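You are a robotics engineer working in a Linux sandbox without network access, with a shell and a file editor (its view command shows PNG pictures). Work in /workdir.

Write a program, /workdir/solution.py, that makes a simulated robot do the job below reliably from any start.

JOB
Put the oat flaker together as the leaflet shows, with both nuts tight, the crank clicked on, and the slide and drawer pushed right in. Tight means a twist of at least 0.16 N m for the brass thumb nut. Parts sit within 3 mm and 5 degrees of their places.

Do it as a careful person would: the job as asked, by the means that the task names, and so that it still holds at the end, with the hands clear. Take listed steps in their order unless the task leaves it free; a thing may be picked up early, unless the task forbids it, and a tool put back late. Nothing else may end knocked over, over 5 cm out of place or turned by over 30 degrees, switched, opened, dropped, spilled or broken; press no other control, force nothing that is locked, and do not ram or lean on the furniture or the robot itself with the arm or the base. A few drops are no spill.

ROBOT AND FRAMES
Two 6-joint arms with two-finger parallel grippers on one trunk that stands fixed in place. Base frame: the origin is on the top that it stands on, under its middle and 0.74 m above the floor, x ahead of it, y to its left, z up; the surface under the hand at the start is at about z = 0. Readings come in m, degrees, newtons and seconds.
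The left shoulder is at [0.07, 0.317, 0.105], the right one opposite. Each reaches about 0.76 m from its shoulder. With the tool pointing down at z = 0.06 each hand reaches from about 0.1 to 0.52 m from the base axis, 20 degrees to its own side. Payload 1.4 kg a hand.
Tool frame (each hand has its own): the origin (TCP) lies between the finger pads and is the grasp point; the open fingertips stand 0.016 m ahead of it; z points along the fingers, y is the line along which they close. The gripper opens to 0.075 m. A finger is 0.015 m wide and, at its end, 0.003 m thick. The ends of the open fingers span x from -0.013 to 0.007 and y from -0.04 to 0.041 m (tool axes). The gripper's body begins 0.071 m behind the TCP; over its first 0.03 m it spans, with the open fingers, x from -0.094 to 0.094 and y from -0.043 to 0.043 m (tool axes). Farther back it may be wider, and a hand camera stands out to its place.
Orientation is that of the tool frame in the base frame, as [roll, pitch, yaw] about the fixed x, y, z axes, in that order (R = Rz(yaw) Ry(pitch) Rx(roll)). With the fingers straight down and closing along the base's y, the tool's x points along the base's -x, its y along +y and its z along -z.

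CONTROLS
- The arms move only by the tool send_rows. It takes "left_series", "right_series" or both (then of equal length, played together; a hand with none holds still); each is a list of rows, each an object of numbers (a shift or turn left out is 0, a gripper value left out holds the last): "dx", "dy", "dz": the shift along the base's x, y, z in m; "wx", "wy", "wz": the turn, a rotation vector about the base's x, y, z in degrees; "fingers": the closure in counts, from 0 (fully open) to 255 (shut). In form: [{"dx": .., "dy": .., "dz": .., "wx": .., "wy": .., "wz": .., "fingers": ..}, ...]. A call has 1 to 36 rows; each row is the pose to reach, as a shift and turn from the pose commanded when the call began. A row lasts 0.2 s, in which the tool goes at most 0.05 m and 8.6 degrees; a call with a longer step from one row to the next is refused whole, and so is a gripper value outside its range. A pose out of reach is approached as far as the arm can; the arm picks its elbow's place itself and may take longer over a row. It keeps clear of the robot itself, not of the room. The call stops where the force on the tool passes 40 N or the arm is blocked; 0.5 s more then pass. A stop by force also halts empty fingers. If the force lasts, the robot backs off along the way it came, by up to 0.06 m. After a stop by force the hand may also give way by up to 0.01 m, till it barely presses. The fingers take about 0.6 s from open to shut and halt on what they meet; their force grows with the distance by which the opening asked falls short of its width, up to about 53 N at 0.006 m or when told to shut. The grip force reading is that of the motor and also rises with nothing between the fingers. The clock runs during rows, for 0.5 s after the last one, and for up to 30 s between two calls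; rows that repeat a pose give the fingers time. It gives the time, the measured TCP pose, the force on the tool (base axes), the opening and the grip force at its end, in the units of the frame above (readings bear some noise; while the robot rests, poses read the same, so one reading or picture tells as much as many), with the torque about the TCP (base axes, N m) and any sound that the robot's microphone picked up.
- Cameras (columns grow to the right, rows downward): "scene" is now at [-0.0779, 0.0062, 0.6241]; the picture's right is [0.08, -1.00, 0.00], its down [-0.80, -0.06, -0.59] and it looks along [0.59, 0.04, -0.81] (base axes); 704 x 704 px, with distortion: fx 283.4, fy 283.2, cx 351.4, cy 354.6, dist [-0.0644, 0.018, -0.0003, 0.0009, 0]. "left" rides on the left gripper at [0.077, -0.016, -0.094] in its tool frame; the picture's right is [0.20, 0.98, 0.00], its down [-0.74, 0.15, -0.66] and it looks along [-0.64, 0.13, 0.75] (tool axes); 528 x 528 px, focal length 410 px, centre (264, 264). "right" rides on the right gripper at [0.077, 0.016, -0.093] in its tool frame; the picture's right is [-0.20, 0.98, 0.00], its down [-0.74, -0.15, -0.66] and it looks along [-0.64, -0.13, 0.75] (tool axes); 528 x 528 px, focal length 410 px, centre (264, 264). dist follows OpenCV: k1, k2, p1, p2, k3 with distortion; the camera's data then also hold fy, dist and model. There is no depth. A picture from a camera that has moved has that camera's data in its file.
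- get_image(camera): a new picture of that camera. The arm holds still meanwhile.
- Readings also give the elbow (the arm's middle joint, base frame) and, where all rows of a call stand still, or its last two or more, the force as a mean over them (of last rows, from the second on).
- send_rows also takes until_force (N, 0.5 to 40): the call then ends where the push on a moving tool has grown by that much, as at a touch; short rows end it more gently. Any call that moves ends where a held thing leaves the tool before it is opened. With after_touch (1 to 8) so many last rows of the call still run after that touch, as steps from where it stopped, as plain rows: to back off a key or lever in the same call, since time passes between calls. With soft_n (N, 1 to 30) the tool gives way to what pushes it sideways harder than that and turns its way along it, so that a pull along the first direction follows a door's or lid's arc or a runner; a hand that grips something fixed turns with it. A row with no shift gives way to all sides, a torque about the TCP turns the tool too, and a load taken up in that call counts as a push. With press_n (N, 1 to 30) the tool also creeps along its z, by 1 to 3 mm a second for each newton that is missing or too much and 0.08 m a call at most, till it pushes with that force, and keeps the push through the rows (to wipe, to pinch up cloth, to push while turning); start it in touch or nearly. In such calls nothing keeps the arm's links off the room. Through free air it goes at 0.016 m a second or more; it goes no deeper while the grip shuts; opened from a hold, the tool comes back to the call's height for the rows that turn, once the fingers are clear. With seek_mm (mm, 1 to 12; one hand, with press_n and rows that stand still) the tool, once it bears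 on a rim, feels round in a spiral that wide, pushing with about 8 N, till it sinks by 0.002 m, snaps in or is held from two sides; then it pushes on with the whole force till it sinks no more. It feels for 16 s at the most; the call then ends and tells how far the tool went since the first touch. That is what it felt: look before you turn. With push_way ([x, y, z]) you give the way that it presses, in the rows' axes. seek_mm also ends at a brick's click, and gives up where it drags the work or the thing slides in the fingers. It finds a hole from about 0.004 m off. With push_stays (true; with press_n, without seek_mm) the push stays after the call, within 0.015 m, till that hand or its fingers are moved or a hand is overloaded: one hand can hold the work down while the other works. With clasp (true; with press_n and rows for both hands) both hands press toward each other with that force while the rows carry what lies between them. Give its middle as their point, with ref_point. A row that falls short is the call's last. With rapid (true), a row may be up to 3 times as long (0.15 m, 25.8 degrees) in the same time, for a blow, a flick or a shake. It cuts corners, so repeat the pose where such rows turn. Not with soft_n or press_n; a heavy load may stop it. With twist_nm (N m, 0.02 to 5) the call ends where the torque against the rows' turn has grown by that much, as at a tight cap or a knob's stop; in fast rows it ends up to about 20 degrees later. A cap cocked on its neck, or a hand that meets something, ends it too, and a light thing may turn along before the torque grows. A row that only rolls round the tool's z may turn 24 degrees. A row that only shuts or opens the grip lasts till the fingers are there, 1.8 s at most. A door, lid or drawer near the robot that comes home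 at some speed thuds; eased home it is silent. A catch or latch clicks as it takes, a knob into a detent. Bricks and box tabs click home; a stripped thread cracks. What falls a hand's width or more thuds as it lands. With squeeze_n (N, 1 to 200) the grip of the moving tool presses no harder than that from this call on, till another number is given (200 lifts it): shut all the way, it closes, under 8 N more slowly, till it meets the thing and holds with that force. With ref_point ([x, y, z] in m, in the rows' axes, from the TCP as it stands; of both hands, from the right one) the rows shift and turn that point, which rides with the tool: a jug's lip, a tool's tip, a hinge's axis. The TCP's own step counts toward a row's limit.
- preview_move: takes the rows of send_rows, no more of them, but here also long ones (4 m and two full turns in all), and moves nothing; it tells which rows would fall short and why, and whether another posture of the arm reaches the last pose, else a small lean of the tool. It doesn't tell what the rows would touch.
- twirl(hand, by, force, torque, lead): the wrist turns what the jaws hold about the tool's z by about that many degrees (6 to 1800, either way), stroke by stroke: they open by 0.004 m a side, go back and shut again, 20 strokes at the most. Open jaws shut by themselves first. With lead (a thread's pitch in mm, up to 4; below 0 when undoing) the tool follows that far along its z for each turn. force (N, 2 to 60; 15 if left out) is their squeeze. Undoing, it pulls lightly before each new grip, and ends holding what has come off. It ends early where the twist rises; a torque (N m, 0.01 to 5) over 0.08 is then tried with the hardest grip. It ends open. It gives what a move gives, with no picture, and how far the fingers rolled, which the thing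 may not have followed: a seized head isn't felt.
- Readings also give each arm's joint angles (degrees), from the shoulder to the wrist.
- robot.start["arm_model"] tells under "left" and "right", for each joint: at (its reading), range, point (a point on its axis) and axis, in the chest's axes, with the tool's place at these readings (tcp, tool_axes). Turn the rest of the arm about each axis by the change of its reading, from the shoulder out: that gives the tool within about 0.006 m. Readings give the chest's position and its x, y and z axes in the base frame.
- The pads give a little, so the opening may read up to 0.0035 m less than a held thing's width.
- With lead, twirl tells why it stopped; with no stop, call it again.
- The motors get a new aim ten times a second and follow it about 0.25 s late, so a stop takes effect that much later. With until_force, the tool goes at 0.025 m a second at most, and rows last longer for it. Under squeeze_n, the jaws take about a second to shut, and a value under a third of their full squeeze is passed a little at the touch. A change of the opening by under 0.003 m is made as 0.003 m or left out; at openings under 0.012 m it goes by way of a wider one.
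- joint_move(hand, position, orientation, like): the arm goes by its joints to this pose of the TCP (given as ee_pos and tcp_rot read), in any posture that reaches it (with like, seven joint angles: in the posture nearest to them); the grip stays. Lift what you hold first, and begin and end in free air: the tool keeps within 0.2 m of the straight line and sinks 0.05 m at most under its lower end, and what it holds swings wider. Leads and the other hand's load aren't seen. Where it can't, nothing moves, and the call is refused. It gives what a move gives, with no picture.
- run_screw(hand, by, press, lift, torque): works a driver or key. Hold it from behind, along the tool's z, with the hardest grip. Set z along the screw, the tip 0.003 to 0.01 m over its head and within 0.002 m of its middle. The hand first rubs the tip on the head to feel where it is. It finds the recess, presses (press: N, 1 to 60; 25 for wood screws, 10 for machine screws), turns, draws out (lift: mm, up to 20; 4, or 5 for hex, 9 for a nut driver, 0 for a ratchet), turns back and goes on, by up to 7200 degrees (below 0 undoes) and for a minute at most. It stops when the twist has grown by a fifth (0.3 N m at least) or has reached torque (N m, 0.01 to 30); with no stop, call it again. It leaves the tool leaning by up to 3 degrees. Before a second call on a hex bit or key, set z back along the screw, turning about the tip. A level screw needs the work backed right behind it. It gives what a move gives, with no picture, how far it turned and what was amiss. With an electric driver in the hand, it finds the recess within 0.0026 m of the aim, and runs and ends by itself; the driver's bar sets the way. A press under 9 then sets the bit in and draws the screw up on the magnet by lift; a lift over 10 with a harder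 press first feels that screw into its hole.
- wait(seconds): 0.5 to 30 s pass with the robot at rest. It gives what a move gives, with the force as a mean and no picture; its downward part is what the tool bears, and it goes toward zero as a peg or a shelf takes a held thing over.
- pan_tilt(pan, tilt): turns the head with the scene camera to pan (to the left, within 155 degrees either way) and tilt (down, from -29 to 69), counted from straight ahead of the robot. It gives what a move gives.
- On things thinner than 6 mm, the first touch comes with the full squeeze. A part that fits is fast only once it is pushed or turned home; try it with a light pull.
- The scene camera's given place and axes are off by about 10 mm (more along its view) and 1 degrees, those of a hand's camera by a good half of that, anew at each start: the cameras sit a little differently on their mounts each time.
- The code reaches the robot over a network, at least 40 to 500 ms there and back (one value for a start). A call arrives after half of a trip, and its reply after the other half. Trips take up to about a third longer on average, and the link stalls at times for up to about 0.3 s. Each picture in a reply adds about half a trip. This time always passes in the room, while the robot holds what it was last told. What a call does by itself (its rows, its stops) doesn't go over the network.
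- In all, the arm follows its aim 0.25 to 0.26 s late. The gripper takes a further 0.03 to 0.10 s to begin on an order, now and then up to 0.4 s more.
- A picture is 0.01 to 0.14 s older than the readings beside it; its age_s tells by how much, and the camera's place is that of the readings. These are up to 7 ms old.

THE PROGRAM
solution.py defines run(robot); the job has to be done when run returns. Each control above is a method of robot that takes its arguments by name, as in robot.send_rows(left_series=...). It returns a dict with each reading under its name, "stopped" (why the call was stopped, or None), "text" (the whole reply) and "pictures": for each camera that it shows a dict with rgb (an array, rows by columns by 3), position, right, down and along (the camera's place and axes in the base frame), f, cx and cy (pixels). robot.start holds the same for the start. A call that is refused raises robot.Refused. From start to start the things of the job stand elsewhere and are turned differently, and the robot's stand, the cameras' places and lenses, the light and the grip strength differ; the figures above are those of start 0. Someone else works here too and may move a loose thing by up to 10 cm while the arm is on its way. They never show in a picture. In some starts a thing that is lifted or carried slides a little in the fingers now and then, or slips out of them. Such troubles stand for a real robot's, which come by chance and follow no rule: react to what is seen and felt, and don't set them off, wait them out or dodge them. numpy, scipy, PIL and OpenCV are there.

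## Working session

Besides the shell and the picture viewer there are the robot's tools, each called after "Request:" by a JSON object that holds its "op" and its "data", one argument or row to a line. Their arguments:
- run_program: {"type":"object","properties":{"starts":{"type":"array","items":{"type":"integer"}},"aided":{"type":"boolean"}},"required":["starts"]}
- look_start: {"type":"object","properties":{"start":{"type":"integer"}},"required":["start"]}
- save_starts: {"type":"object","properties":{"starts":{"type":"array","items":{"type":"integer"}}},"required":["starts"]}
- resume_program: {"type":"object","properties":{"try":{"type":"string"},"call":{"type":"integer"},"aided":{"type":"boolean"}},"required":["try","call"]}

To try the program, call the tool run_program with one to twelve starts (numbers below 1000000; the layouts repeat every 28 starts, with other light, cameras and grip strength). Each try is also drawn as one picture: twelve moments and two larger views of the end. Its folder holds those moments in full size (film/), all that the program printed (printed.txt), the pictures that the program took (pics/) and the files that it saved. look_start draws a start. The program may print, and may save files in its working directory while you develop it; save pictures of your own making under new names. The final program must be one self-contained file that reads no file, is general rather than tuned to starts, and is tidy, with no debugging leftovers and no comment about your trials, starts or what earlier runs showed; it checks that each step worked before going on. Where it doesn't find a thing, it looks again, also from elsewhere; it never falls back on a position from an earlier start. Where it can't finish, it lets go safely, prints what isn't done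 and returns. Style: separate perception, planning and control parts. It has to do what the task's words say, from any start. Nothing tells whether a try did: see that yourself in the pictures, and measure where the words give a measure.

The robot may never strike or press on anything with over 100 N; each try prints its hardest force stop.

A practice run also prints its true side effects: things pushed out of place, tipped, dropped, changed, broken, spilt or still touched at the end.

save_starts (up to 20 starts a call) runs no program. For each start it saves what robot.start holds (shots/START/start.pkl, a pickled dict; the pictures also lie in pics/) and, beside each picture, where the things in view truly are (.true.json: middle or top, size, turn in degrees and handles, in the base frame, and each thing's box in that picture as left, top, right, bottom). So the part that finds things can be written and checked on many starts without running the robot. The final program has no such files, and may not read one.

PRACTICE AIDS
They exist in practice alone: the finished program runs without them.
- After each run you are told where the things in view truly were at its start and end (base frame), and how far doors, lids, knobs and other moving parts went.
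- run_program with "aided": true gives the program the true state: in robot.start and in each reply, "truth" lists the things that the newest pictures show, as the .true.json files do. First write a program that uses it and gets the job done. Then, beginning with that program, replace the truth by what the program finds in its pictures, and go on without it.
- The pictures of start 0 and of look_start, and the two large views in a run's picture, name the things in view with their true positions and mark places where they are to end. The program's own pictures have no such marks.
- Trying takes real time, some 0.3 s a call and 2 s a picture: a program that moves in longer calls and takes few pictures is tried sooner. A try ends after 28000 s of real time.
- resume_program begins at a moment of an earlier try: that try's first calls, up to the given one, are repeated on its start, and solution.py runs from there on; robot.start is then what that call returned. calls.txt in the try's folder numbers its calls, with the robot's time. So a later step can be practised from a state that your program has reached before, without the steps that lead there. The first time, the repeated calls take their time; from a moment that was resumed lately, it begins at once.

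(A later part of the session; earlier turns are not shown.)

```bash
cd /workdir && cat src/a_geometry.py src/b_shapes.py src/c_parts.py
```

```text
import collections
import functools
import itertools

import cv2
import numpy as np
from scipy import ndimage
from scipy.optimize import least_squares
from scipy.sparse.csgraph import dijkstra
from scipy.spatial import ConvexHull, cKDTree
from scipy.spatial.transform import Rotation

# =====================================================================================
# Geometry.  Poses are 4x4 matrices, lengths are metres and angles are degrees.
# =====================================================================================

MM = 0.001
X, Y, Z = np.eye(3)


def pose(position=(0, 0, 0), rotation=None):
    T = np.eye(4)
    T[:3, 3] = position
    if rotation is not None:
        T[:3, :3] = rotation
    return T


def shift(x=0.0, y=0.0, z=0.0):
    return pose((x, y, z))


def turn(axis, degrees):
    return pose(rotation=cv2.Rodrigues(np.asarray(axis, float) * np.radians(degrees))[0])


def flat_pose(x, y, yaw, z=0.0):
    return shift(x, y, z) @ turn(Z, yaw)


def inverse(T):
    return pose(-T[:3, :3].T @ T[:3, 3], T[:3, :3].T)


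def apply(T, points):
    return np.asarray(points, float) @ T[:3, :3].T + T[:3, 3]


def yaw_of(T):
    return np.degrees(np.arctan2(T[1, 0], T[0, 0]))


def wrap(angle, period=360.0):
    return (angle + period / 2) % period - period / 2


def norm(v):
    return float(np.linalg.norm(v))


def unit(v):
    return np.asarray(v, float) / max(norm(v), 1e-12)


def rotation_vector(R):
    return np.degrees(Rotation.from_matrix(R[:3, :3]).as_rotvec())


def difference(A, B):
    """Shift and rotation vector that take pose A to pose B, in the axes they are given in."""
    return np.r_[B[:3, 3] - A[:3, 3], rotation_vector(B[:3, :3] @ A[:3, :3].T)]


def displaced(T, step):
    """Pose T after a shift and a turn about its own origin, as given by difference()."""
    return pose(T[:3, 3] + step[:3], turn(step[3:], 1.0)[:3, :3] @ T[:3, :3])


def lifted(T, height):
    return shift(z=height) @ T


def between(A, B, step=0.01, step_angle=3.0):
    """Poses on the straight way from A to B, without A."""
    d = difference(A, B)
    n = max(1, int(np.ceil(max(norm(d[:3]) / step, norm(d[3:]) / step_angle))))
    return [displaced(A, d * i / n) for i in range(1, n + 1)]


FINGERS_DOWN = turn(Y, 180)
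# =====================================================================================
# Shapes: unions of convex solids, with the points on their edges that a camera can see
# =====================================================================================


class Solid:
    """Convex hull of points given in millimetres.  Shallow creases count only as outlines."""

    def __init__(self, points, weight=1.0):
        self.points = np.array(points, float) * MM
        self.weight = weight
        hull = ConvexHull(self.points)
        self.planes = hull.equations[np.unique(np.round(hull.equations, 7), axis=0, return_index=True)[1]]
        self.edges = []
        for i, (corners, neighbours) in enumerate(zip(hull.simplices, hull.neighbors)):
            for k, j in enumerate(neighbours):
                normals = hull.equations[[i, j], :3]
                if i < j and normals[0] @ normals[1] < 0.99999:
                    self.edges.append((*self.points[np.delete(corners, k)], *normals))


def block(xs, ys, zs, weight=1.0):
    return Solid(list(itertools.product(xs, ys, zs)), weight)


def ring(axis, middle, radius, level, sides=28):
    """Corners of a circle around a line along the given axis (0, 1 or 2)."""
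    angles = np.arange(sides) * 2 * np.pi / sides
    flat = np.array(middle) + radius * np.stack([np.cos(angles), np.sin(angles)], 1)
    return np.insert(flat, axis, level, axis=1)


def lathed(axis, middle, profile, weight=1.0, sides=28):
    """Solid of revolution; the profile lists (place along the axis, radius)."""
    return Solid(np.vstack([ring(axis, middle, radius, level, sides) for level, radius in profile]), weight)


def rod(axis, middle, radius, ends, weight=1.0, sides=28):
    return lathed(axis, middle, [(end, radius) for end in ends], weight, sides)


class Shape:
    """Solids, plus lines drawn on them, sampled into edge points."""

    def __init__(self, solids, lines=(), spacing=0.002, clear=False):
        self.solids, self.clear = solids, clear
        corners = np.vstack([s.points for s in solids])
        self.low, self.high = corners.min(0), corners.max(0)
        self.middle = (self.low + self.high) / 2
        self.radius = np.linalg.norm(corners - self.middle, axis=1).max()
        self.planes = np.vstack([s.planes for s in solids])
        self.first_plane = np.cumsum([0] + [len(s.planes) for s in solids[:-1]])
        self.boxes = np.array([(s.points.min(0), s.points.max(0)) for s in solids])
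        self.corners = corners
        edges = [(*edge, s.weight) for s in solids for edge in s.edges if s.weight > 0]
        for line in lines:
            line = np.array(line, float) * MM
            edges += [(a, b, 0 * X, 0 * X, 1.0) for a, b in zip(line, line[1:])]
        rows = []
        for a, b, n1, n2, weight in edges:
            n = max(1, int(round(norm(b - a) / spacing)))
            share = weight * min(1.0, norm(b - a) / n / spacing)
            rows += [np.r_[a + (b - a) * (i + 0.5) / n, unit(b - a), n1, n2, share] for i in range(n)]
        rows = np.array(rows).reshape(-1, 13)
        rows = rows[self._on_crease(rows[:, :3], rows[:, 3:6], rows[:, 6:9], rows[:, 9:12])]
        self.points, self.tangents, self.weights = rows[:, :3], rows[:, 3:6], rows[:, 12]
        self.normals = rows[:, 6:12].reshape(-1, 2, 3)
        self.smooth = (self.normals[:, 0] * self.normals[:, 1]).sum(1) > 0.92

    def depth(self, points):
        """Roughly how far outside the shape the points are; negative inside."""
        heights = points @ self.planes[:, :3].T + self.planes[:, 3]
        return np.maximum.reduceat(heights, self.first_plane, axis=1).min(1)

    def distance(self, points):
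        """Like depth, but close to the true distance off edges and corners too."""
        heights = np.maximum.reduceat(points @ self.planes[:, :3].T + self.planes[:, 3], self.first_plane, axis=1)
        beyond = np.maximum(np.maximum(self.boxes[:, 0] - points[:, None], points[:, None] - self.boxes[:, 1]), 0)
        return np.where(heights > 0, np.maximum(heights, np.sqrt((beyond * beyond).sum(2))), heights).min(1)

    def spheres(self):
        """Rows of x, y, z, radius that stand for the shape when it is carried."""
        points = np.vstack([self.corners, self.points])
        cells = np.round(points / np.clip(self.radius / 5, 0.008, 0.018))
        points = points[np.unique(cells, axis=0, return_index=True)[1]]
        return np.c_[points, np.zeros(len(points))]

    def _on_crease(self, points, tangents, n1, n2):
        """Drops the edge points that are buried, or that lie on a flat joint of two solids."""
        if len(points) == 0:
            return np.zeros(0, bool)
        across = np.cross(tangents, n1)
        angles = (np.arange(24) + 0.37) * np.pi / 12
        filled = sum(self.depth(points + 5e-5 * (np.cos(a) * n1 + np.sin(a) * across)) < 0 for a in angles)
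        shallow = (n1 * n2).sum(1) > 0.92
        return (filled < 24) & ((filled != 12) | shallow) | (np.abs(n1).sum(1) == 0)

    def hides(self, eye, points, grow=0.0):
        """Which of the points are behind the shape as seen from the eye, both in its own frame."""
        rays = points - eye
        length = np.linalg.norm(rays, axis=1)
        to_middle = self.middle - eye
        along = rays @ to_middle / length
        near = (to_middle @ to_middle - along ** 2 < (self.radius + grow) ** 2) & (length > along - self.radius)
        hidden = np.zeros(len(points), bool)
        if near.any():
            height = self.planes[:, :3] @ eye + self.planes[:, 3] - grow + 4e-5
            slope = (rays[near] / length[near, None]) @ self.planes[:, :3].T
            reach = -height / np.where(np.abs(slope) < 1e-9, 1e-9, slope)
            enter = np.maximum.reduceat(np.where(slope <= -1e-9, reach, 0), self.first_plane, axis=1)
            leave = np.minimum.reduceat(np.where(slope > -1e-9, reach, 9), self.first_plane, axis=1)
            hidden[near] = ((enter < leave) & (enter < length[near, None] - 3e-4)).any(1)
        return hidden

    def seen_from(self, eye):
        """Indices of the edge points that the shape itself leaves visible from the eye."""
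        facing = np.einsum("nkj,nj->nk", self.normals, eye - self.points) > 0
        drawn = ~self.normals.any(axis=(1, 2))
        index = np.flatnonzero(np.where(self.smooth, facing[:, 0] != facing[:, 1], facing.any(1) | drawn))
        return index[~self.hides(eye, self.points[index])]


def merged(members):
    """One shape out of pairs of a shape and its pose."""
    return Shape([Solid(apply(T, solid.points) / MM, solid.weight) for shape, T in members for solid in shape.solids],
                 spacing=0.003)
# =====================================================================================
# The things, in millimetres.  Each is drawn as it sits in the flaker: x to the back, y to the left.
# =====================================================================================

BOTH = (1, -1)
CHEEK_TOP, STUD_TOP, STUD_Y, SLOT_X, GROOVE_X = 130.5, 157.6, 51.3, 15.55, 38.15
SLOT_FLOOR, GROOVE_FLOOR, BASE_TOP, CHEEK_IN, CHEEK_OUT, CHEEK_END = 107.9, 78.8, 17.8, 39.35, 63.15, 50.0


def circle(axis, middle, radius, level):
    corners = ring(axis, middle, radius, level)
    return np.vstack([corners, corners[:1]])


def knob(axis, middle, radius, start, end):
    edge = np.sign(end - start)
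    return lathed(axis, middle, [(start, radius - 3), (start + edge, radius - 1), (start + 3 * edge, radius),
                                 (end - 3 * edge, radius), (end - edge, radius - 1), (end, radius - 3)], 0.3, 20)


def frame_shape():
    solids = [block((-75.3, 59.6), (-75.3, 75.3), (1.5, BASE_TOP)),
              block((41.8, CHEEK_END), (-CHEEK_IN, CHEEK_IN), (BASE_TOP, 76.1)), block((-3, 23), (-101, 101), (0, 7), 0)]
    for side in BOTH:
        ys, upper = (CHEEK_IN * side, CHEEK_OUT * side), (GROOVE_FLOOR, CHEEK_TOP)
        solids += [block((-CHEEK_END, CHEEK_END), ys, (BASE_TOP, GROOVE_FLOOR)),
                   block((-24.1, 24.1), ys, (GROOVE_FLOOR, SLOT_FLOOR)), block((-7, 7), ys, (SLOT_FLOOR, CHEEK_TOP)),
                   rod(2, (0, side * STUD_Y), 2.8, (CHEEK_TOP, STUD_TOP), 0.7, 18)]
        for end in BOTH:
            solids += [block((24.1 * end, 35.8 * end), ys, upper), block((40.5 * end, CHEEK_END * end), ys, upper),
                       block((35.8 * end, 40.5 * end), (44.3 * side, CHEEK_OUT * side), upper)]
    return Shape(solids, spacing=0.0025)


def bush_shape():
    solids = [block((-4.7, 4.7), (-15.4, 15.4), (0.3, 5.6), 0.6)]
    for side in BOTH:
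        solids.append(block((4.7 * side, 8 * side), (-15.4, 15.4), (0.3, 21.4)))
        solids += [block((8 * side, 10.85 * side), (13 * end, 15.4 * end), (0.3, 21.4)) for end in BOTH]
    return Shape(solids, spacing=0.001)


def roller_shape(right_end, *collar):
    drum = lathed(1, (0, 0), [(-34, 14), (-33, 15), (33, 15), (34, 14)], 0.6)
    return Shape([drum, rod(1, (0, 0), 4, (-right_end, 80), sides=18), *collar], spacing=0.0015)


def clamp_shape():
    feet = [block((end * SLOT_X - 3.3, end * SLOT_X + 3.3), (-8.1, 8.1), (-7.5, 0)) for end in BOTH]
    return Shape([block((-31, 31), (-12, 12), (0, 17)), *feet], [circle(2, (0, 0), 3.5, 17)], 0.001)


def crank_shape():
    grip = lathed(1, (0, -72), [(-18, 7), (-22, 9.1), (-67, 9.1), (-71, 7)], 0.7, 20)
    return Shape([rod(1, (0, 0), 10, (-18, 0)), block((-6.5, 6.5), (-18, -13), (-77, 0)), grip], spacing=0.0012)


def hopper_shape():
    solids = [block((-40, 40), (-36.6, 36.6), (0, 38.7))]
    solids += [block((32 * end, 35.5 * end), (-33, 33), (-5, 0), 0) for end in BOTH]
    sections = ((40, 36.6, 38.7), (17, 31, 38.7), (60, 60, 93), (54.4, 54.4, 93))
    for side in BOTH:
        wall = (54.4 * side, 60 * side)
        solids += [block(wall, (-60, 60), (93, 107)), block((-54.4, 54.4), wall, (93, 107)),
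                   Solid([(x * side, y * end, z) for x, y, z in sections for end in BOTH]),
                   Solid([(x * end, y * side, z) for x, y, z in sections for end in BOTH])]
    return Shape(solids, [[(-40, 26, 19), (-40, -26, 19), (-40, -26, 23.7), (-40, 26, 23.7), (-40, 26, 19)]])


def slide_shape():
    top = [(0, 14.4, 3.5), (0, 25.5, 3.5), (78, 25.5, 3.5), (78, -25.5, 3.5), (0, -25.5, 3.5), (0, -14.4, 3.5)]
    return Shape([block((0, 78), (-25.5, 25.5), (0, 3.5), 0), block((-15.3, 0), (-14.4, 14.4), (0, 17.5))], [top], 0.0012)


def drawer_shape():
    solids = [block((0, 91.2), (-38.3, 38.3), (0, 4)), block((-7.2, 0), (-46, 46), (0, 56.7))]
    solids += [block((0, 91.2), (38.3 * side, 33.7 * side), (4, 51.4)) for side in BOTH]
    solids += [block(xs, (-33.7, 33.7), (4, 51.4)) for xs in ((0, 4.6), (86.6, 91.2))]
    return Shape(solids + [rod(0, (0, 30), 4.8, (-7.2, -18.2), 0.5, 18), knob(0, (0, 30), 11, -18.2, -29.5)])


def lid_shape():
    return Shape([block((-61, 61), (-61, 61), (0, 6)), block((-53, 53), (-53, 53), (-5, 0), 0),
                  rod(2, (0, 0), 5.8, (6, 24), 0.5, 18), knob(2, (0, 0), 12.2, 24, 33.5)])


def rest_shape():
    bars = [block((-47, 47), (side * 46, side * 58), (0, 24), 0.5) for side in BOTH]
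    return Shape(bars + [block((-12, 12), (-46, 46), (0, 4.2), 0.3)])


def leaflet_shape():
    board = [(x + thickness, y, z) for x, z in ((0, 0), (137, 264)) for y in (-211, 211) for thickness in (0, 2)]
    return Shape([Solid(board), block((2, 190), (-211, 211), (0, 3), 0)], spacing=0.006)


FRAME, BUSH, CLAMP, CRANK = frame_shape(), bush_shape(), clamp_shape(), crank_shape()
HOPPER, SLIDE, DRAWER, LID, REST = hopper_shape(), slide_shape(), drawer_shape(), lid_shape(), rest_shape()
SHORT_ROLLER = roller_shape(80)
LONG_ROLLER = roller_shape(92, rod(1, (0, 0), 8, (-80, -72), 1.5))
LEAFLET, BOWL = leaflet_shape(), Shape([lathed(2, (0, 0), [(0, 35), (35, 72), (74, 95)])], spacing=0.004)
GUARD = Shape([block((-1.9, 1.9), (-43.5, 43.5), (0, 60))], spacing=0.0015, clear=True)
GUARD_BLOCK = Shape([block((-38, 38), (-30, 30), (0, 17.7))])
NUT = Shape([rod(2, (0, 0), 11.9, (0, 16))], [circle(2, (0, 0), 4.1, z) for z in (0, 16)], 0.001)

FINGER_OUTLINE = np.array([(-57.9, 2.86, -43.8), (-16.65, 0.05, 1.85), (-4.2, 0.05, 15.6), (6.1, 0.05, 15.65),
                           (6.85, 2.7, 16), (7, 7.55, -11.6), (7.1, 22.9, -48.8)])


@functools.lru_cache(maxsize=None)
def hand_shape(opening_mm):
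    """The fingers and the gripper's body in the tool frame; they only hide other things."""
    knee = [(-28, 1, -11.6), (-28, 7.5, -11.6), (7, 0.5, -11.6), FINGER_OUTLINE[5]]
    blade = [*FINGER_OUTLINE[1:5], (-4.2, 2.7, 15.6), *knee]
    root = [(7.2, 30, -68), (7.2, 2.5, -68), (-85, 3, -68), (-85, 26, -68), *knee]
    solids = [Solid((np.array(points) + [0, opening_mm / 2, 0]) * [1, side, 1], 0)
              for points in (blade, root) for side in BOTH]
    return Shape(solids + [block((-97, 8), (-48, 48), (-92, -66), 0), rod(2, (-44, 0), 32, (-92, -180), 0, 8)])


def outline_shape(opening_mm):
    """The outline of the fingers as the hand's own camera sees it."""
    lines = [(FINGER_OUTLINE + [0, opening_mm / 2, 0]) * [1, side, 1] for side in BOTH]
    return Shape([block((-94, 8), (-48, 48), (-110, -100), 0)], lines, 0.001)


FINGER_SECTIONS = [(14.2, -5.4, 3), (11, -8.4, 3.3), (7, -12, 4), (2, -16.5, 5), (-4, -22, 6), (-12, -29, 8),
                   (-22, -38, 12), (-34, -49, 17), (-48, -62, 23), (-60, -97, 25)]
BODY_SPHERES = [(x, y, -82, 20) for x in (-80, -45, -10) for y in (-26, 0, 26)] + [
    (-44, 0, -112, 34), (-44, 0, -150, 38), (10, 0, -112, 14), (35, 0, -110, 14), (60, 0, -108, 14)]


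@functools.lru_cache(maxsize=None)
def hand_spheres(opening_mm, camera_y_mm):
    """Rows of x, y, z, radius that cover the hand, in the tool frame."""
    rows = BODY_SPHERES + [(87, camera_y_mm, -105, 20)]
    for z, far, thickness in FINGER_SECTIONS:
        radius = thickness / 2
        for x in np.linspace(far + radius, 7 - radius, int((7 - far - thickness) / max(4, 1.6 * radius)) + 2):
            rows += [(x, side * (opening_mm / 2 + radius), z, radius) for side in BOTH]
    return np.array(rows) * MM
```

```bash
cd /workdir && cat src/d_kinematics.py src/e_world.py src/f_vision.py
```

```text
# =====================================================================================
# Kinematics
# =====================================================================================


class Kinematics:
    """Closed-form model of one arm.  Joint rows are [base, shoulder, elbow, pitch, yaw, roll], as read.

    Its errors are the joints' offsets (6), the mount's and the tool's displacement (6 each) and the
    sag of three joints.  Without errors it is the model that the robot itself uses.
    """

    SHOULDER = np.array([0.02, 0.105])
    UPPER, FORE, FORE_BEND, WRIST = 0.264, float(np.hypot(0.245, 0.06)), 13.761, 0.074
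    TCP_FROM_WRIST = np.array([0.044, 0.0, 0.1663])
    USUAL_ERRORS = np.r_[0, 0.2, 0.2, 0.7, 0, 0, np.zeros(4), -0.5, 0, -0.0004, 0, -0.0004, np.zeros(3), 1, 1, 1]
    ERROR_SPREADS = np.r_[1.5, 0.6, 0.8, 1.3, 1.5, 1.8, [0.002] * 3, 0.4, 0.6, 0.01, [0.0012] * 3, [0.2] * 3, [0.3] * 3]

    def __init__(self, description, errors=np.zeros(21)):
        self.description, self.errors = description, errors
        self.mount = displaced(shift(*description["point"][0][:2]), errors[6:12])
        self.tool = shift(*self.TCP_FROM_WRIST) @ displaced(np.eye(4), errors[12:18])
        limits = np.array(description["range"], float)[[0, 1, 3, 4, 5, 6]]
        limits[[0, 5]] *= np.sign(description["axis"][0][2])
        self.low, self.high = limits.min(1), limits.max(1)
        self.low[4], self.high[4] = 15, 165

    def _misreading(self, q):
        a = np.radians(q)
        lean = a[:, 1:4].sum(1)
        slant = np.cos(lean) * np.cos(a[:, 4])
        sag = np.zeros_like(q)
        sag[:, 1] = self.errors[18] * (0.37 * np.sin(a[:, 1]) + 0.27 * np.sin(a[:, 1] + a[:, 2] - 0.24))
        sag[:, 3] = self.errors[19] * 0.64 * np.sin(lean)
        sag[:, 4] = -self.errors[20] * (0.25 * slant + 0.12 * np.tanh(10 * slant))
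        return self.errors[:6] + sag

    def solve(self, poses):
        """Joint angles for tool poses, and how many degrees each solution is within the limits."""
        T = inverse(self.mount) @ np.asarray(poses).reshape(-1, 4, 4) @ inverse(self.tool)
        tx, tz, wrist = T[:, :3, 0], T[:, :3, 2], T[:, :3, 3]
        azimuth = np.arctan2(wrist[:, 1], wrist[:, 0])
        out = np.stack([np.cos(azimuth), np.sin(azimuth), 0 * azimuth], 1)
        lean = np.arctan2((tz * out).sum(1), tz[:, 2]) % (2 * np.pi)
        r = np.hypot(wrist[:, 0], wrist[:, 1]) - self.WRIST * np.sin(lean) - self.SHOULDER[0]
        h = wrist[:, 2] - self.WRIST * np.cos(lean) - self.SHOULDER[1]
        cosine = (r * r + h * h - self.UPPER ** 2 - self.FORE ** 2) / (2 * self.UPPER * self.FORE)
        bend = np.arccos(np.clip(cosine, -1, 1))
        shoulder = np.arctan2(r, h) - np.arctan2(self.FORE * np.sin(bend), self.UPPER + self.FORE * np.cos(bend))
        hinge = out * np.cos(lean)[:, None] - Z * np.sin(lean)[:, None]
        yaw = np.arccos(np.clip((tz * np.cross(Z, out)).sum(1), -1, 1))
        roll = np.arctan2((np.cross(hinge, tx) * tz).sum(1), (hinge * tx).sum(1))
        true = np.degrees(np.stack([azimuth, shoulder, bend, lean - shoulder - bend, yaw, roll], 1))
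        true += [0, 0, self.FORE_BEND, -self.FORE_BEND, 0, 0]
        q = true - self._misreading(true - self.errors[:6])
        margin = np.minimum(q - self.low, self.high - q).min(1)
        return q, np.minimum(margin, (0.965 - cosine) * 100)

    def chain(self, joints):
        """Tool poses, and the shoulder, elbow, pitch joint and wrist points, for rows of joints."""
        q = np.asarray(joints, float).reshape(-1, 6)
        a = np.radians(q + self._misreading(q))
        out = np.stack([np.cos(a[:, 0]), np.sin(a[:, 0]), 0 * a[:, 0]], 1)

        def link(angle):
            return out * np.sin(angle)[:, None] + Z * np.cos(angle)[:, None]

        lean = a[:, 1:4].sum(1)
        shoulder = out * self.SHOULDER[0] + Z * self.SHOULDER[1]
        elbow = shoulder + self.UPPER * link(a[:, 1])
        pitch = elbow + self.FORE * link(a[:, 1] + a[:, 2] - np.radians(self.FORE_BEND))
        wrist = pitch + self.WRIST * link(lean)
        tz = link(lean) * np.sin(a[:, 4:5]) + np.cross(Z, out) * np.cos(a[:, 4:5])
        hinge = link(lean + np.pi / 2)
        tx = hinge * np.cos(a[:, 5:6]) + np.cross(tz, hinge) * np.sin(a[:, 5:6])
        T = np.tile(np.eye(4), (len(a), 1, 1))
        T[:, :3] = np.stack([tx, np.cross(tz, tx), tz, wrist], 2)
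        return self.mount @ T @ self.tool, apply(self.mount, np.stack([shoulder, elbow, pitch, wrist], 1))

    def tool_pose(self, joints):
        return self.chain(joints)[0][0]
# =====================================================================================
# The world: the kinds of part, the ways to hold them, and where everything is believed to be
# =====================================================================================

FINGERTIP = 0.016


def pinches(centre, closing, width, depths, cost=0.0, along=None, leans=range(-180, 180, 10)):
    """Grasps that close along one axis, with the fingertips reaching so many mm past the centre.

    Gives rows of (tool pose in the part's frame, width, cost), one for each lean about the closing
    axis, counted from the direction given as along.
    """
    closing = unit(closing)
    if along is None:
        along = -Z if abs(closing[2]) < 0.5 else X
    rows = []
    for lean, depth, side in itertools.product(leans, depths, BOTH):
        z = turn(closing, lean)[:3, :3] @ along
        rotation = np.stack([np.cross(side * closing, z), side * closing, z], 1)
        position = np.array(centre) * MM + z * (depth * MM - FINGERTIP)
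        rows.append((pose(position, rotation), width * MM, cost + 0.5 * (depths[0] - depth)))
    return rows


def turns(axis, step, period=360):
    return [turn(axis, angle) for angle in np.arange(0, period, step)]


def fingers_fit(shape, grasp, width):
    spheres = hand_spheres(int(width / MM) + 5, 0)
    return (shape.distance(apply(grasp, spheres[:, :3])) > spheres[:, 3]).all()


class Kind:
    """A sort of thing.

    lying lists the turns in which it can rest on the table, the usual one first; alike lists the turns
    that leave it looking the same; the tint is its redness and yellowness against the table's.
    What is set out facing the robot is turned from it by the angle named facing at the most.
    """

    def __init__(self, name, shape, count=1, tint=None, lying=(np.eye(4),), alike=(np.eye(4),), grasps=(), facing=180):
        self.name, self.shape, self.count, self.tint = name, shape, count, tint
        self.alike, self.facing = list(alike), facing
        self.lying = [lifted(T, -apply(T, shape.corners)[:, 2].min()) for T in lying]
        grasps = [row for row in grasps if fingers_fit(shape, *row[:2])]
        self.grasps, self.widths, self.costs = (np.array([row[k] for row in grasps]) for k in range(3))

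    def yaws(self, place, step, most=180):
        """The turns about the upright that make a difference to a thing that lies so."""
        up = place[2, :3]
        yaws = np.arange(0, 360 / sum(up @ T[:3, :3] @ up > 0.99 for T in self.alike), step)
        return yaws[np.abs(wrap(yaws)) <= most]

    def at(self, spot, yaw, lying):
        """The pose in which its middle is over a spot on the table."""
        place = turn(Z, yaw) @ lying
        return shift(*(spot - apply(place, self.shape.middle))[:2]) @ place


def roller_grasps():
    return [row for spin in turns(Y, 15) for y in (-12, 0, 12) for row in
            pinches((0, y, 0), spin[:3, 0], 30, [5], abs(y) / 6, -spin[:3, 2], range(-40, 41, 20))]


def round_grasps(height, width, depths):
    return [row for spin in turns(Z, 15, 180) for row in
            pinches((0, 0, height), spin[:3, 0], width, depths, leans=range(-60, 61, 10))]


def hopper_grasps():
    return [row for side in turns(Z, 90) for row in
            pinches(side[:3, :3] @ [57.2, 0, 101], side[:3, 0], 5.6, [4], leans=range(-60, 61, 10))]


def drawer_grasps():
    leans = range(-50, 51, 10)
    sides = [row for side in BOTH for x, cost in ((20, 0), (45, 1)) for row in
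             pinches((x, 36 * side, 40), Y, 4.6, [8], cost, leans=leans)]
    return sides + pinches((88.9, 0, 40), X, 4.6, [8], 3, leans=leans) + pinches((-1.3, 0, 42), X, 11.8, [6], 3, leans=leans)


HALF_TURNS = turns(Z, 180)
KINDS = {kind.name: kind for kind in (
    Kind("leaflet", LEAFLET, tint=(0.21, -0.02), facing=30), Kind("frame", FRAME, tint=(0.48, 0.22), facing=60),
    Kind("hopper", HOPPER, tint=(0.56, 0.24), grasps=hopper_grasps()),
    Kind("bowl", BOWL, tint=(0.2, -0.06), alike=turns(Z, 15)),
    Kind("drawer", DRAWER, tint=(0.54, 0.2), grasps=drawer_grasps()),
    Kind("lid", LID, tint=(0.54, 0.09), alike=turns(Z, 90), grasps=round_grasps(28.7, 24.4, [8])),
    Kind("roller rest", REST, tint=(0.25, -0.03), facing=80), Kind("guard block", GUARD_BLOCK, tint=(0.24, -0.02), alike=HALF_TURNS),
    Kind("long roller", LONG_ROLLER, alike=turns(Y, 15), grasps=roller_grasps()),
    Kind("short roller", SHORT_ROLLER, alike=[flip @ spin for flip in HALF_TURNS for spin in turns(Y, 15)],
         grasps=roller_grasps()),
    Kind("guard", GUARD, 2, alike=HALF_TURNS, grasps=pinches((0, 0, 50), X, 3.8, [7, 4], leans=range(-60, 61, 10))),
    Kind("slide", SLIDE, tint=(0.21, -0.05), grasps=pinches((-8.5, 0, 10), Y, 28.8, [4], leans=range(-60, 61, 10))),
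    Kind("clamp", CLAMP, 2, (0.22, -0.11), alike=HALF_TURNS, grasps=pinches((0, 0, 10), Y, 24, [5, 3])),
    Kind("crank", CRANK, tint=(0.42, -0.02), lying=[turn(Y, -90)], grasps=pinches((0, -5, 0), Z, 20, [4], along=X),
         facing=60),
    Kind("nut", NUT, 2, (0.75, 0.56), alike=turns(Z, 15), grasps=round_grasps(9, 23.8, [4])),
    Kind("bush", BUSH, 4, (1.04, 0.35), alike=HALF_TURNS,
         grasps=pinches((0, 0, 10), Y, 30.8, [5.5, 3.5]) + pinches((0, 0, 13), X, 19, [4], 4),
         lying=[np.eye(4), turn(X, 180), turn(Y, 90), turn(X, 90)]))}
STANDS = {"roller rest": (("long roller", shift(-0.0313, 0, 0.024)), ("short roller", shift(0.0313, 0, 0.024))),
          "guard block": (("guard", shift(-0.024, 0, 0.005)), ("guard", shift(0.024, 0, 0.005)))}


class Thing:
    """One thing in the room.  While an arm holds it, its pose follows from that arm's."""

    def __init__(self, kind, place):
        self.kind, self.shape = kind, kind.shape
        self.place, self.fitted = place, False
        self.holder = self.grip = self.grasped = None

    @property
    def pose(self):
        return self.place if self.holder is None else self.holder.pose @ self.grip

    @property
    def middle(self):
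        return apply(self.pose, self.shape.middle)

    @property
    def top(self):
        return apply(self.pose, self.shape.corners)[:, 2].max()


def obstacle(place, xs, ys, zs):
    return Thing(Kind("obstacle", Shape([block(xs, ys, zs, 0)])), place)


class World:
    """The frame, the other things and the two arms."""

    def __init__(self, arms):
        self.arms, self.frame, self.table, self.last_seen = arms, None, None, {}
        self.things = [obstacle(np.eye(4), (-50, 50), (-50, 50), (0, 50)),
                       obstacle(np.eye(4), (-110, 25), (-25, 25), (0, 700))]
        self.things += [obstacle(arm.nominal.mount, (-38, 38), (-102, 102), (0, 2)) for arm in arms]

    def add(self, name, place):
        self.things.append(Thing(KINDS[name], place))
        return self.things[-1]

    def lose(self, thing):
        """Strikes a thing off that is not where it was thought to be."""
        self.last_seen[thing.kind.name] = thing.middle
        self.things.remove(thing)

    def named(self, name):
        return [thing for thing in self.things if thing.kind.name == name]

    def loose(self, name):
        return [thing for thing in self.named(name) if not thing.fitted]

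    def other(self, arm):
        return self.arms[1] if arm is self.arms[0] else self.arms[0]

    def load(self, arm):
        return next((thing for thing in self.things if thing.holder is arm), None)
# =====================================================================================
# Perception: fitting shapes to the edges in pictures
# =====================================================================================


def camera_pose(data):
    u, _, vt = np.linalg.svd(np.array([data["right"], data["down"], data["along"]], float).T)
    return pose(data["position"], u @ vt)


class Picture:
    """One camera picture.  Points are given to it in the camera's own frame."""

    def __init__(self, data):
        self.pose, self.arm = camera_pose(data), None
        self.rgb = np.asarray(data["rgb"])[..., :3].astype(np.float32)
        self.size = self.rgb.shape[0]
        self.f = float(data["f"])
        self.centre = np.array([data["cx"], data["cy"]], float) - 0.5
        if data.get("dist") is not None:
            K = np.array([[self.f, 0, self.centre[0]], [0, data["fy"], self.centre[1]], [0, 0, 1]])
            square = K.copy()
            square[1, 1] = self.f
            self.rgb = cv2.undistort(self.rgb, K, np.array(data["dist"], float), None, square)
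        self.smooth = cv2.GaussianBlur(self.rgb, (0, 0), 0.6)
        self.blockers = []
        self._maps = {}

    def project(self, points):
        return points[..., :2] / np.maximum(points[..., 2:], 1e-3) * self.f + self.centre

    def rays(self, pixels):
        flat = (np.asarray(pixels, float) - self.centre) / self.f
        return np.concatenate([flat, np.ones_like(flat[..., :1])], -1)

    def inside(self, pixels, border=3):
        return ((pixels > border) & (pixels < self.size - 1 - border)).all(-1)

    def sample(self, pixels, image=None):
        grid = np.asarray(pixels, np.float32).reshape(len(pixels), -1, 2)
        image = self.smooth if image is None else image
        return cv2.remap(image, grid, None, cv2.INTER_LINEAR, borderMode=cv2.BORDER_REPLICATE)

    def tints(self):
        """Redness and yellowness of each pixel against the table round about, which has (1, 0)."""
        logs = np.log(cv2.GaussianBlur(self.rgb, (0, 0), 0.9) + 10)
        red, yellow = logs[..., 0] - logs[..., 1], logs[..., 1] - logs[..., 2]
        reddest = red - np.abs(yellow) >= np.percentile(red - np.abs(yellow), 90)
        table = (red > 0.5 * np.median(red[reddest])) & (np.abs(yellow - np.median(yellow[reddest])) < 0.1)

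        def spread(values):
            small = cv2.resize(values.astype(np.float32), None, fx=0.125, fy=0.125, interpolation=cv2.INTER_AREA)
            return cv2.resize(cv2.GaussianBlur(small, (0, 0), 3), values.shape)

        def of_table(values):
            return (spread(values * table) + 0.002 * np.median(values[table])) / (spread(table) + 0.002)

        return np.stack([red / of_table(red), yellow - of_table(yellow)], -1)

    def outline(self, shape, T, canvas=None, corner=(0, 0), scale=1.0):
        """Fills in what a shape covers, on a canvas that shows the picture from a corner on."""
        canvas = np.zeros((self.size, self.size), np.uint8) if canvas is None else canvas
        for solid in shape.solids:
            points = apply(T, solid.points)
            if points[:, 2].max() > 0.02:
                points[:, 2] = np.maximum(points[:, 2], 0.02)
                pixels = (self.project(points) + 0.5 - corner) / scale - 0.5
                cv2.fillConvexPoly(canvas, cv2.convexHull(np.round(8 * pixels).astype(np.int32)), 1, shift=3)
        return canvas

    def on_table(self, pixels, height=0.0):
        """Where the rays through the pixels meet a level plane, in the base frame."""
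        rays = self.rays(pixels) @ self.pose[:3, :3].T
        return self.pose[:3, 3] + rays * (height - self.pose[2, 3]) / np.minimum(rays[..., 2:], -1e-3)

    def edge_profiles(self, pixels, normals, reach):
        """Edge strength along each normal, in half-pixel steps out to the reach."""
        steps = np.arange(-2 * reach - 1, 2 * reach + 2) / 2
        line = pixels[:, None] + steps[:, None] * normals[:, None]
        along = (normals[:, ::-1] * [1, -1])[:, None]
        colour = sum(self.sample(line + k * along) for k in (-1.5, 0, 1.5)) / 3
        slope = np.linalg.norm(colour[:, 2:] - colour[:, :-2], axis=2)
        level = cv2.blur(colour.mean(2), (9, 1))[:, 1:-1]
        return steps[1:-1], slope / np.sqrt(level + 25) * 10

    def direction_maps(self, tolerance):
        """For 12 directions, how clearly such an edge passes within about the tolerance of each cell."""
        if tolerance not in self._maps:
            image = cv2.GaussianBlur(self.rgb, (0, 0), 0.9)
            gx, gy = (cv2.Sobel(image, cv2.CV_32F, 1 - k, k, scale=1 / 8) for k in (0, 1))
            xx, yy, xy = (gx * gx).sum(2), (gy * gy).sum(2), (gx * gy).sum(2)
            power = np.hypot(xx - yy, 2 * xy) * 100 / (image.mean(2) + 25)
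            angle = np.arctan2(2 * xy, xx - yy)
            maps = []
            for k in range(12):
                m = power / (power + 16) * np.maximum(np.cos(angle - k * np.pi / 6), 0) ** 4
                m = cv2.dilate(m.astype(np.float32), np.ones((tolerance + 1 - tolerance % 2,) * 2, np.uint8))
                maps.append(cv2.GaussianBlur(m, (0, 0), 0.4 * tolerance)[::2, ::2])
            maps = np.array(maps)
            self._maps[tolerance] = maps - 0.7 * maps.mean(0)
        return self._maps[tolerance]


def visible_edges(picture, shape, T, others=()):
    """Indices of the shape's edge points that show when it has the pose T in the camera's frame."""
    index = shape.seen_from(inverse(T)[:3, 3])
    points = apply(T, shape.points[index])
    keep = (points[:, 2] > 0.02) & picture.inside(picture.project(points))
    for other, place, grow in list(picture.blockers) + list(others):
        back = inverse(place)
        keep[keep] = ~other.hides(back[:3, 3], apply(back, points[keep]), grow)
    return index[keep]


def edge_lines(picture, shape, T, index):
    """Pixels and unit normals of edge points, and how little each edge is foreshortened."""
    points = apply(T, shape.points[index])
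    pixels = picture.project(points)
    along = picture.project(points + 1e-4 * shape.tangents[index] @ T[:3, :3].T) - pixels
    length = np.linalg.norm(along, axis=1) + 1e-12
    return pixels, along[:, ::-1] * [1, -1] / length[:, None], length * points[:, 2] / (1e-4 * picture.f)


class Matches:
    """Model edge points paired with the picture edges found near them."""

    def __init__(self, picture, shape, T, others, reach):
        self.picture = picture
        index = visible_edges(picture, shape, T, others)
        pixels, normals, stretch = edge_lines(picture, shape, T, index)
        self.points, self.normals = shape.points[index], normals
        self.share = shape.weights[index] * np.minimum(stretch, 1)
        self.targets, self.quality = pixels, np.zeros(len(index))
        if len(index) == 0:
            return
        steps, strength = picture.edge_profiles(pixels, normals, reach + 1)
        peak = (strength[:, 1:-1] >= strength[:, :-2]) & (strength[:, 1:-1] > strength[:, 2:])
        value = strength[:, 1:-1] / (strength[:, 1:-1] + 8)
        off = steps[1:-1] / (0.6 * reach)
        if reach > 8:
            off = (steps[1:-1] - (normals @ self._common_shift(peak * value, reach))[:, None]) / 2.5
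        best = np.argmax(peak * value * np.exp(-0.5 * off ** 2), axis=1)
        rows = np.arange(len(index))
        a, b, c = (strength[rows, best + k] for k in range(3))
        offset = steps[best + 1] + 0.5 * np.clip(0.5 * (a - c) / np.minimum(a - 2 * b + c, -1e-6), -1, 1)
        self.targets = pixels + offset[:, None] * normals
        self.quality = peak[rows, best] * b ** 2 / (b ** 2 + 25)

    def _common_shift(self, peaks, reach):
        """The shift in the picture that brings most of the model's edges onto peaks."""
        some = slice(None, None, len(peaks) // 300 + 1)
        near = np.max([np.roll(peaks[some], k, 1) * np.exp(-k * k / 14) for k in range(-6, 7)], axis=0)
        shifts = np.array([s for s in itertools.product(range(-reach, reach + 1), repeat=2) if np.hypot(*s) <= reach])
        columns = np.round(2 * self.normals[some] @ shifts.T).astype(int) + near.shape[1] // 2
        score = self.share[some] @ np.take_along_axis(near, columns, 1)
        return shifts[np.argmax(score * (1 - 0.15 * (shifts ** 2).sum(1) / reach ** 2))]

    def errors(self, T):
        return ((self.picture.project(apply(T, self.points)) - self.targets) * self.normals).sum(1)

    def support(self, T, tolerance=1.0):
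        """The share of the visible model edges that lie on a picture edge."""
        close = np.exp(-0.5 * (self.errors(T) / tolerance) ** 2)
        return float((self.share * self.quality * close).sum() / (self.share.sum() + 3))


class Fit:
    """Robust least squares for parameters that place shapes in pictures.

    layout(parameters) returns one (picture, shape, pose in the camera's frame, hiding shapes) per
    item.  The parameters start at zero, where they are expected within the given spreads.
    """

    EDGE_NOISE = 0.8

    def __init__(self, layout, spreads, start=None, reaches=(6, 4, 3, 2, 2)):
        spreads = np.asarray(spreads, float)
        x = np.zeros(len(spreads)) if start is None else np.array(start, float)
        for reach in reaches:
            items = layout(x)
            self.matches = [Matches(*item, reach) for item in items]
            weight = np.concatenate([m.share * m.quality for m in self.matches]) / self.EDGE_NOISE ** 2
            errors = self._errors(items)
            slopes = np.stack([(self._errors(layout(x + 1e-3 * d)) - errors) / 1e-3 for d in np.diag(spreads)], 1)
            step = np.zeros(len(x))
            for scale in (0.6 * reach, 0.4 * reach, 0.25 * reach, 0.25 * reach):
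                robust = weight / (1 + ((errors + slopes @ step) / scale) ** 2) ** 2
                normal = slopes.T @ (slopes * robust[:, None]) + np.eye(len(x))
                step = -np.linalg.solve(normal, slopes.T @ (robust * errors) + x / spreads)
            x = x + step * spreads
        self.x, self.items = x, layout(x)
        self.covariance = np.linalg.inv(normal) * np.outer(spreads, spreads)
        self.supports = [m.support(item[2]) for m, item in zip(self.matches, self.items)]
        self.counts = [float(m.share.sum()) for m in self.matches]

    def _errors(self, items):
        return np.concatenate([m.errors(item[2]) for m, item in zip(self.matches, items)])


def nudged(T, step, about=(0, 0, 0)):
    """Pose T moved in its own axes by a shift and a turn about one of its points."""
    return T @ shift(*(np.asarray(about) + step[:3])) @ turn(step[3:6], 1.0) @ shift(*(-np.asarray(about)))


def slide_search(picture, shape, guesses, window, tolerance=4, others=(), keep=6):
    """Slides each guess over the picture by up to window pixels; gives the best (score, pose) pairs."""
    cells = int(window // 2)
    maps = np.pad(picture.direction_maps(tolerance), ((0, 0), (cells, cells), (cells, cells)))
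    patches = np.lib.stride_tricks.sliding_window_view(maps, (2 * cells + 1,) * 2, axis=(1, 2))
    found, eyes, views = [], [], []
    for T in guesses:
        eye = unit(inverse(T)[:3, 3] - shape.middle)
        known = np.argmax(np.array(eyes) @ eye) if eyes else None
        if known is None or eyes[known] @ eye < 0.995:
            index = visible_edges(picture, shape, T, others)
            known = len(eyes)
            eyes.append(eye)
            views.append(index[::len(index) // 160 + 1])
        index = views[known]
        pixels, normals, stretch = edge_lines(picture, shape, T, index)
        share = shape.weights[index] * np.minimum(stretch, 1)
        inside = picture.inside(pixels)
        if inside.sum() < 8:
            continue
        cell = np.round(pixels[inside] / 2).astype(int)
        direction = np.round(np.arctan2(normals[inside, 1], normals[inside, 0]) * 12 / np.pi).astype(int) % 12
        score = np.tensordot(share[inside].astype(np.float32), patches[direction, cell[:, 1], cell[:, 0]], 1)
        row, column = np.unravel_index(np.argmax(score), score.shape)
        middle = apply(T, shape.middle)
        moved = picture.rays(picture.project(middle) + 2 * (np.array([column, row]) - cells))
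        found.append((score[row, column] / (share.sum() + 4), turn(np.cross(unit(middle), unit(moved)), 57.3) @ T))
    return sorted(found, key=lambda pair: -pair[0])[:keep]
```

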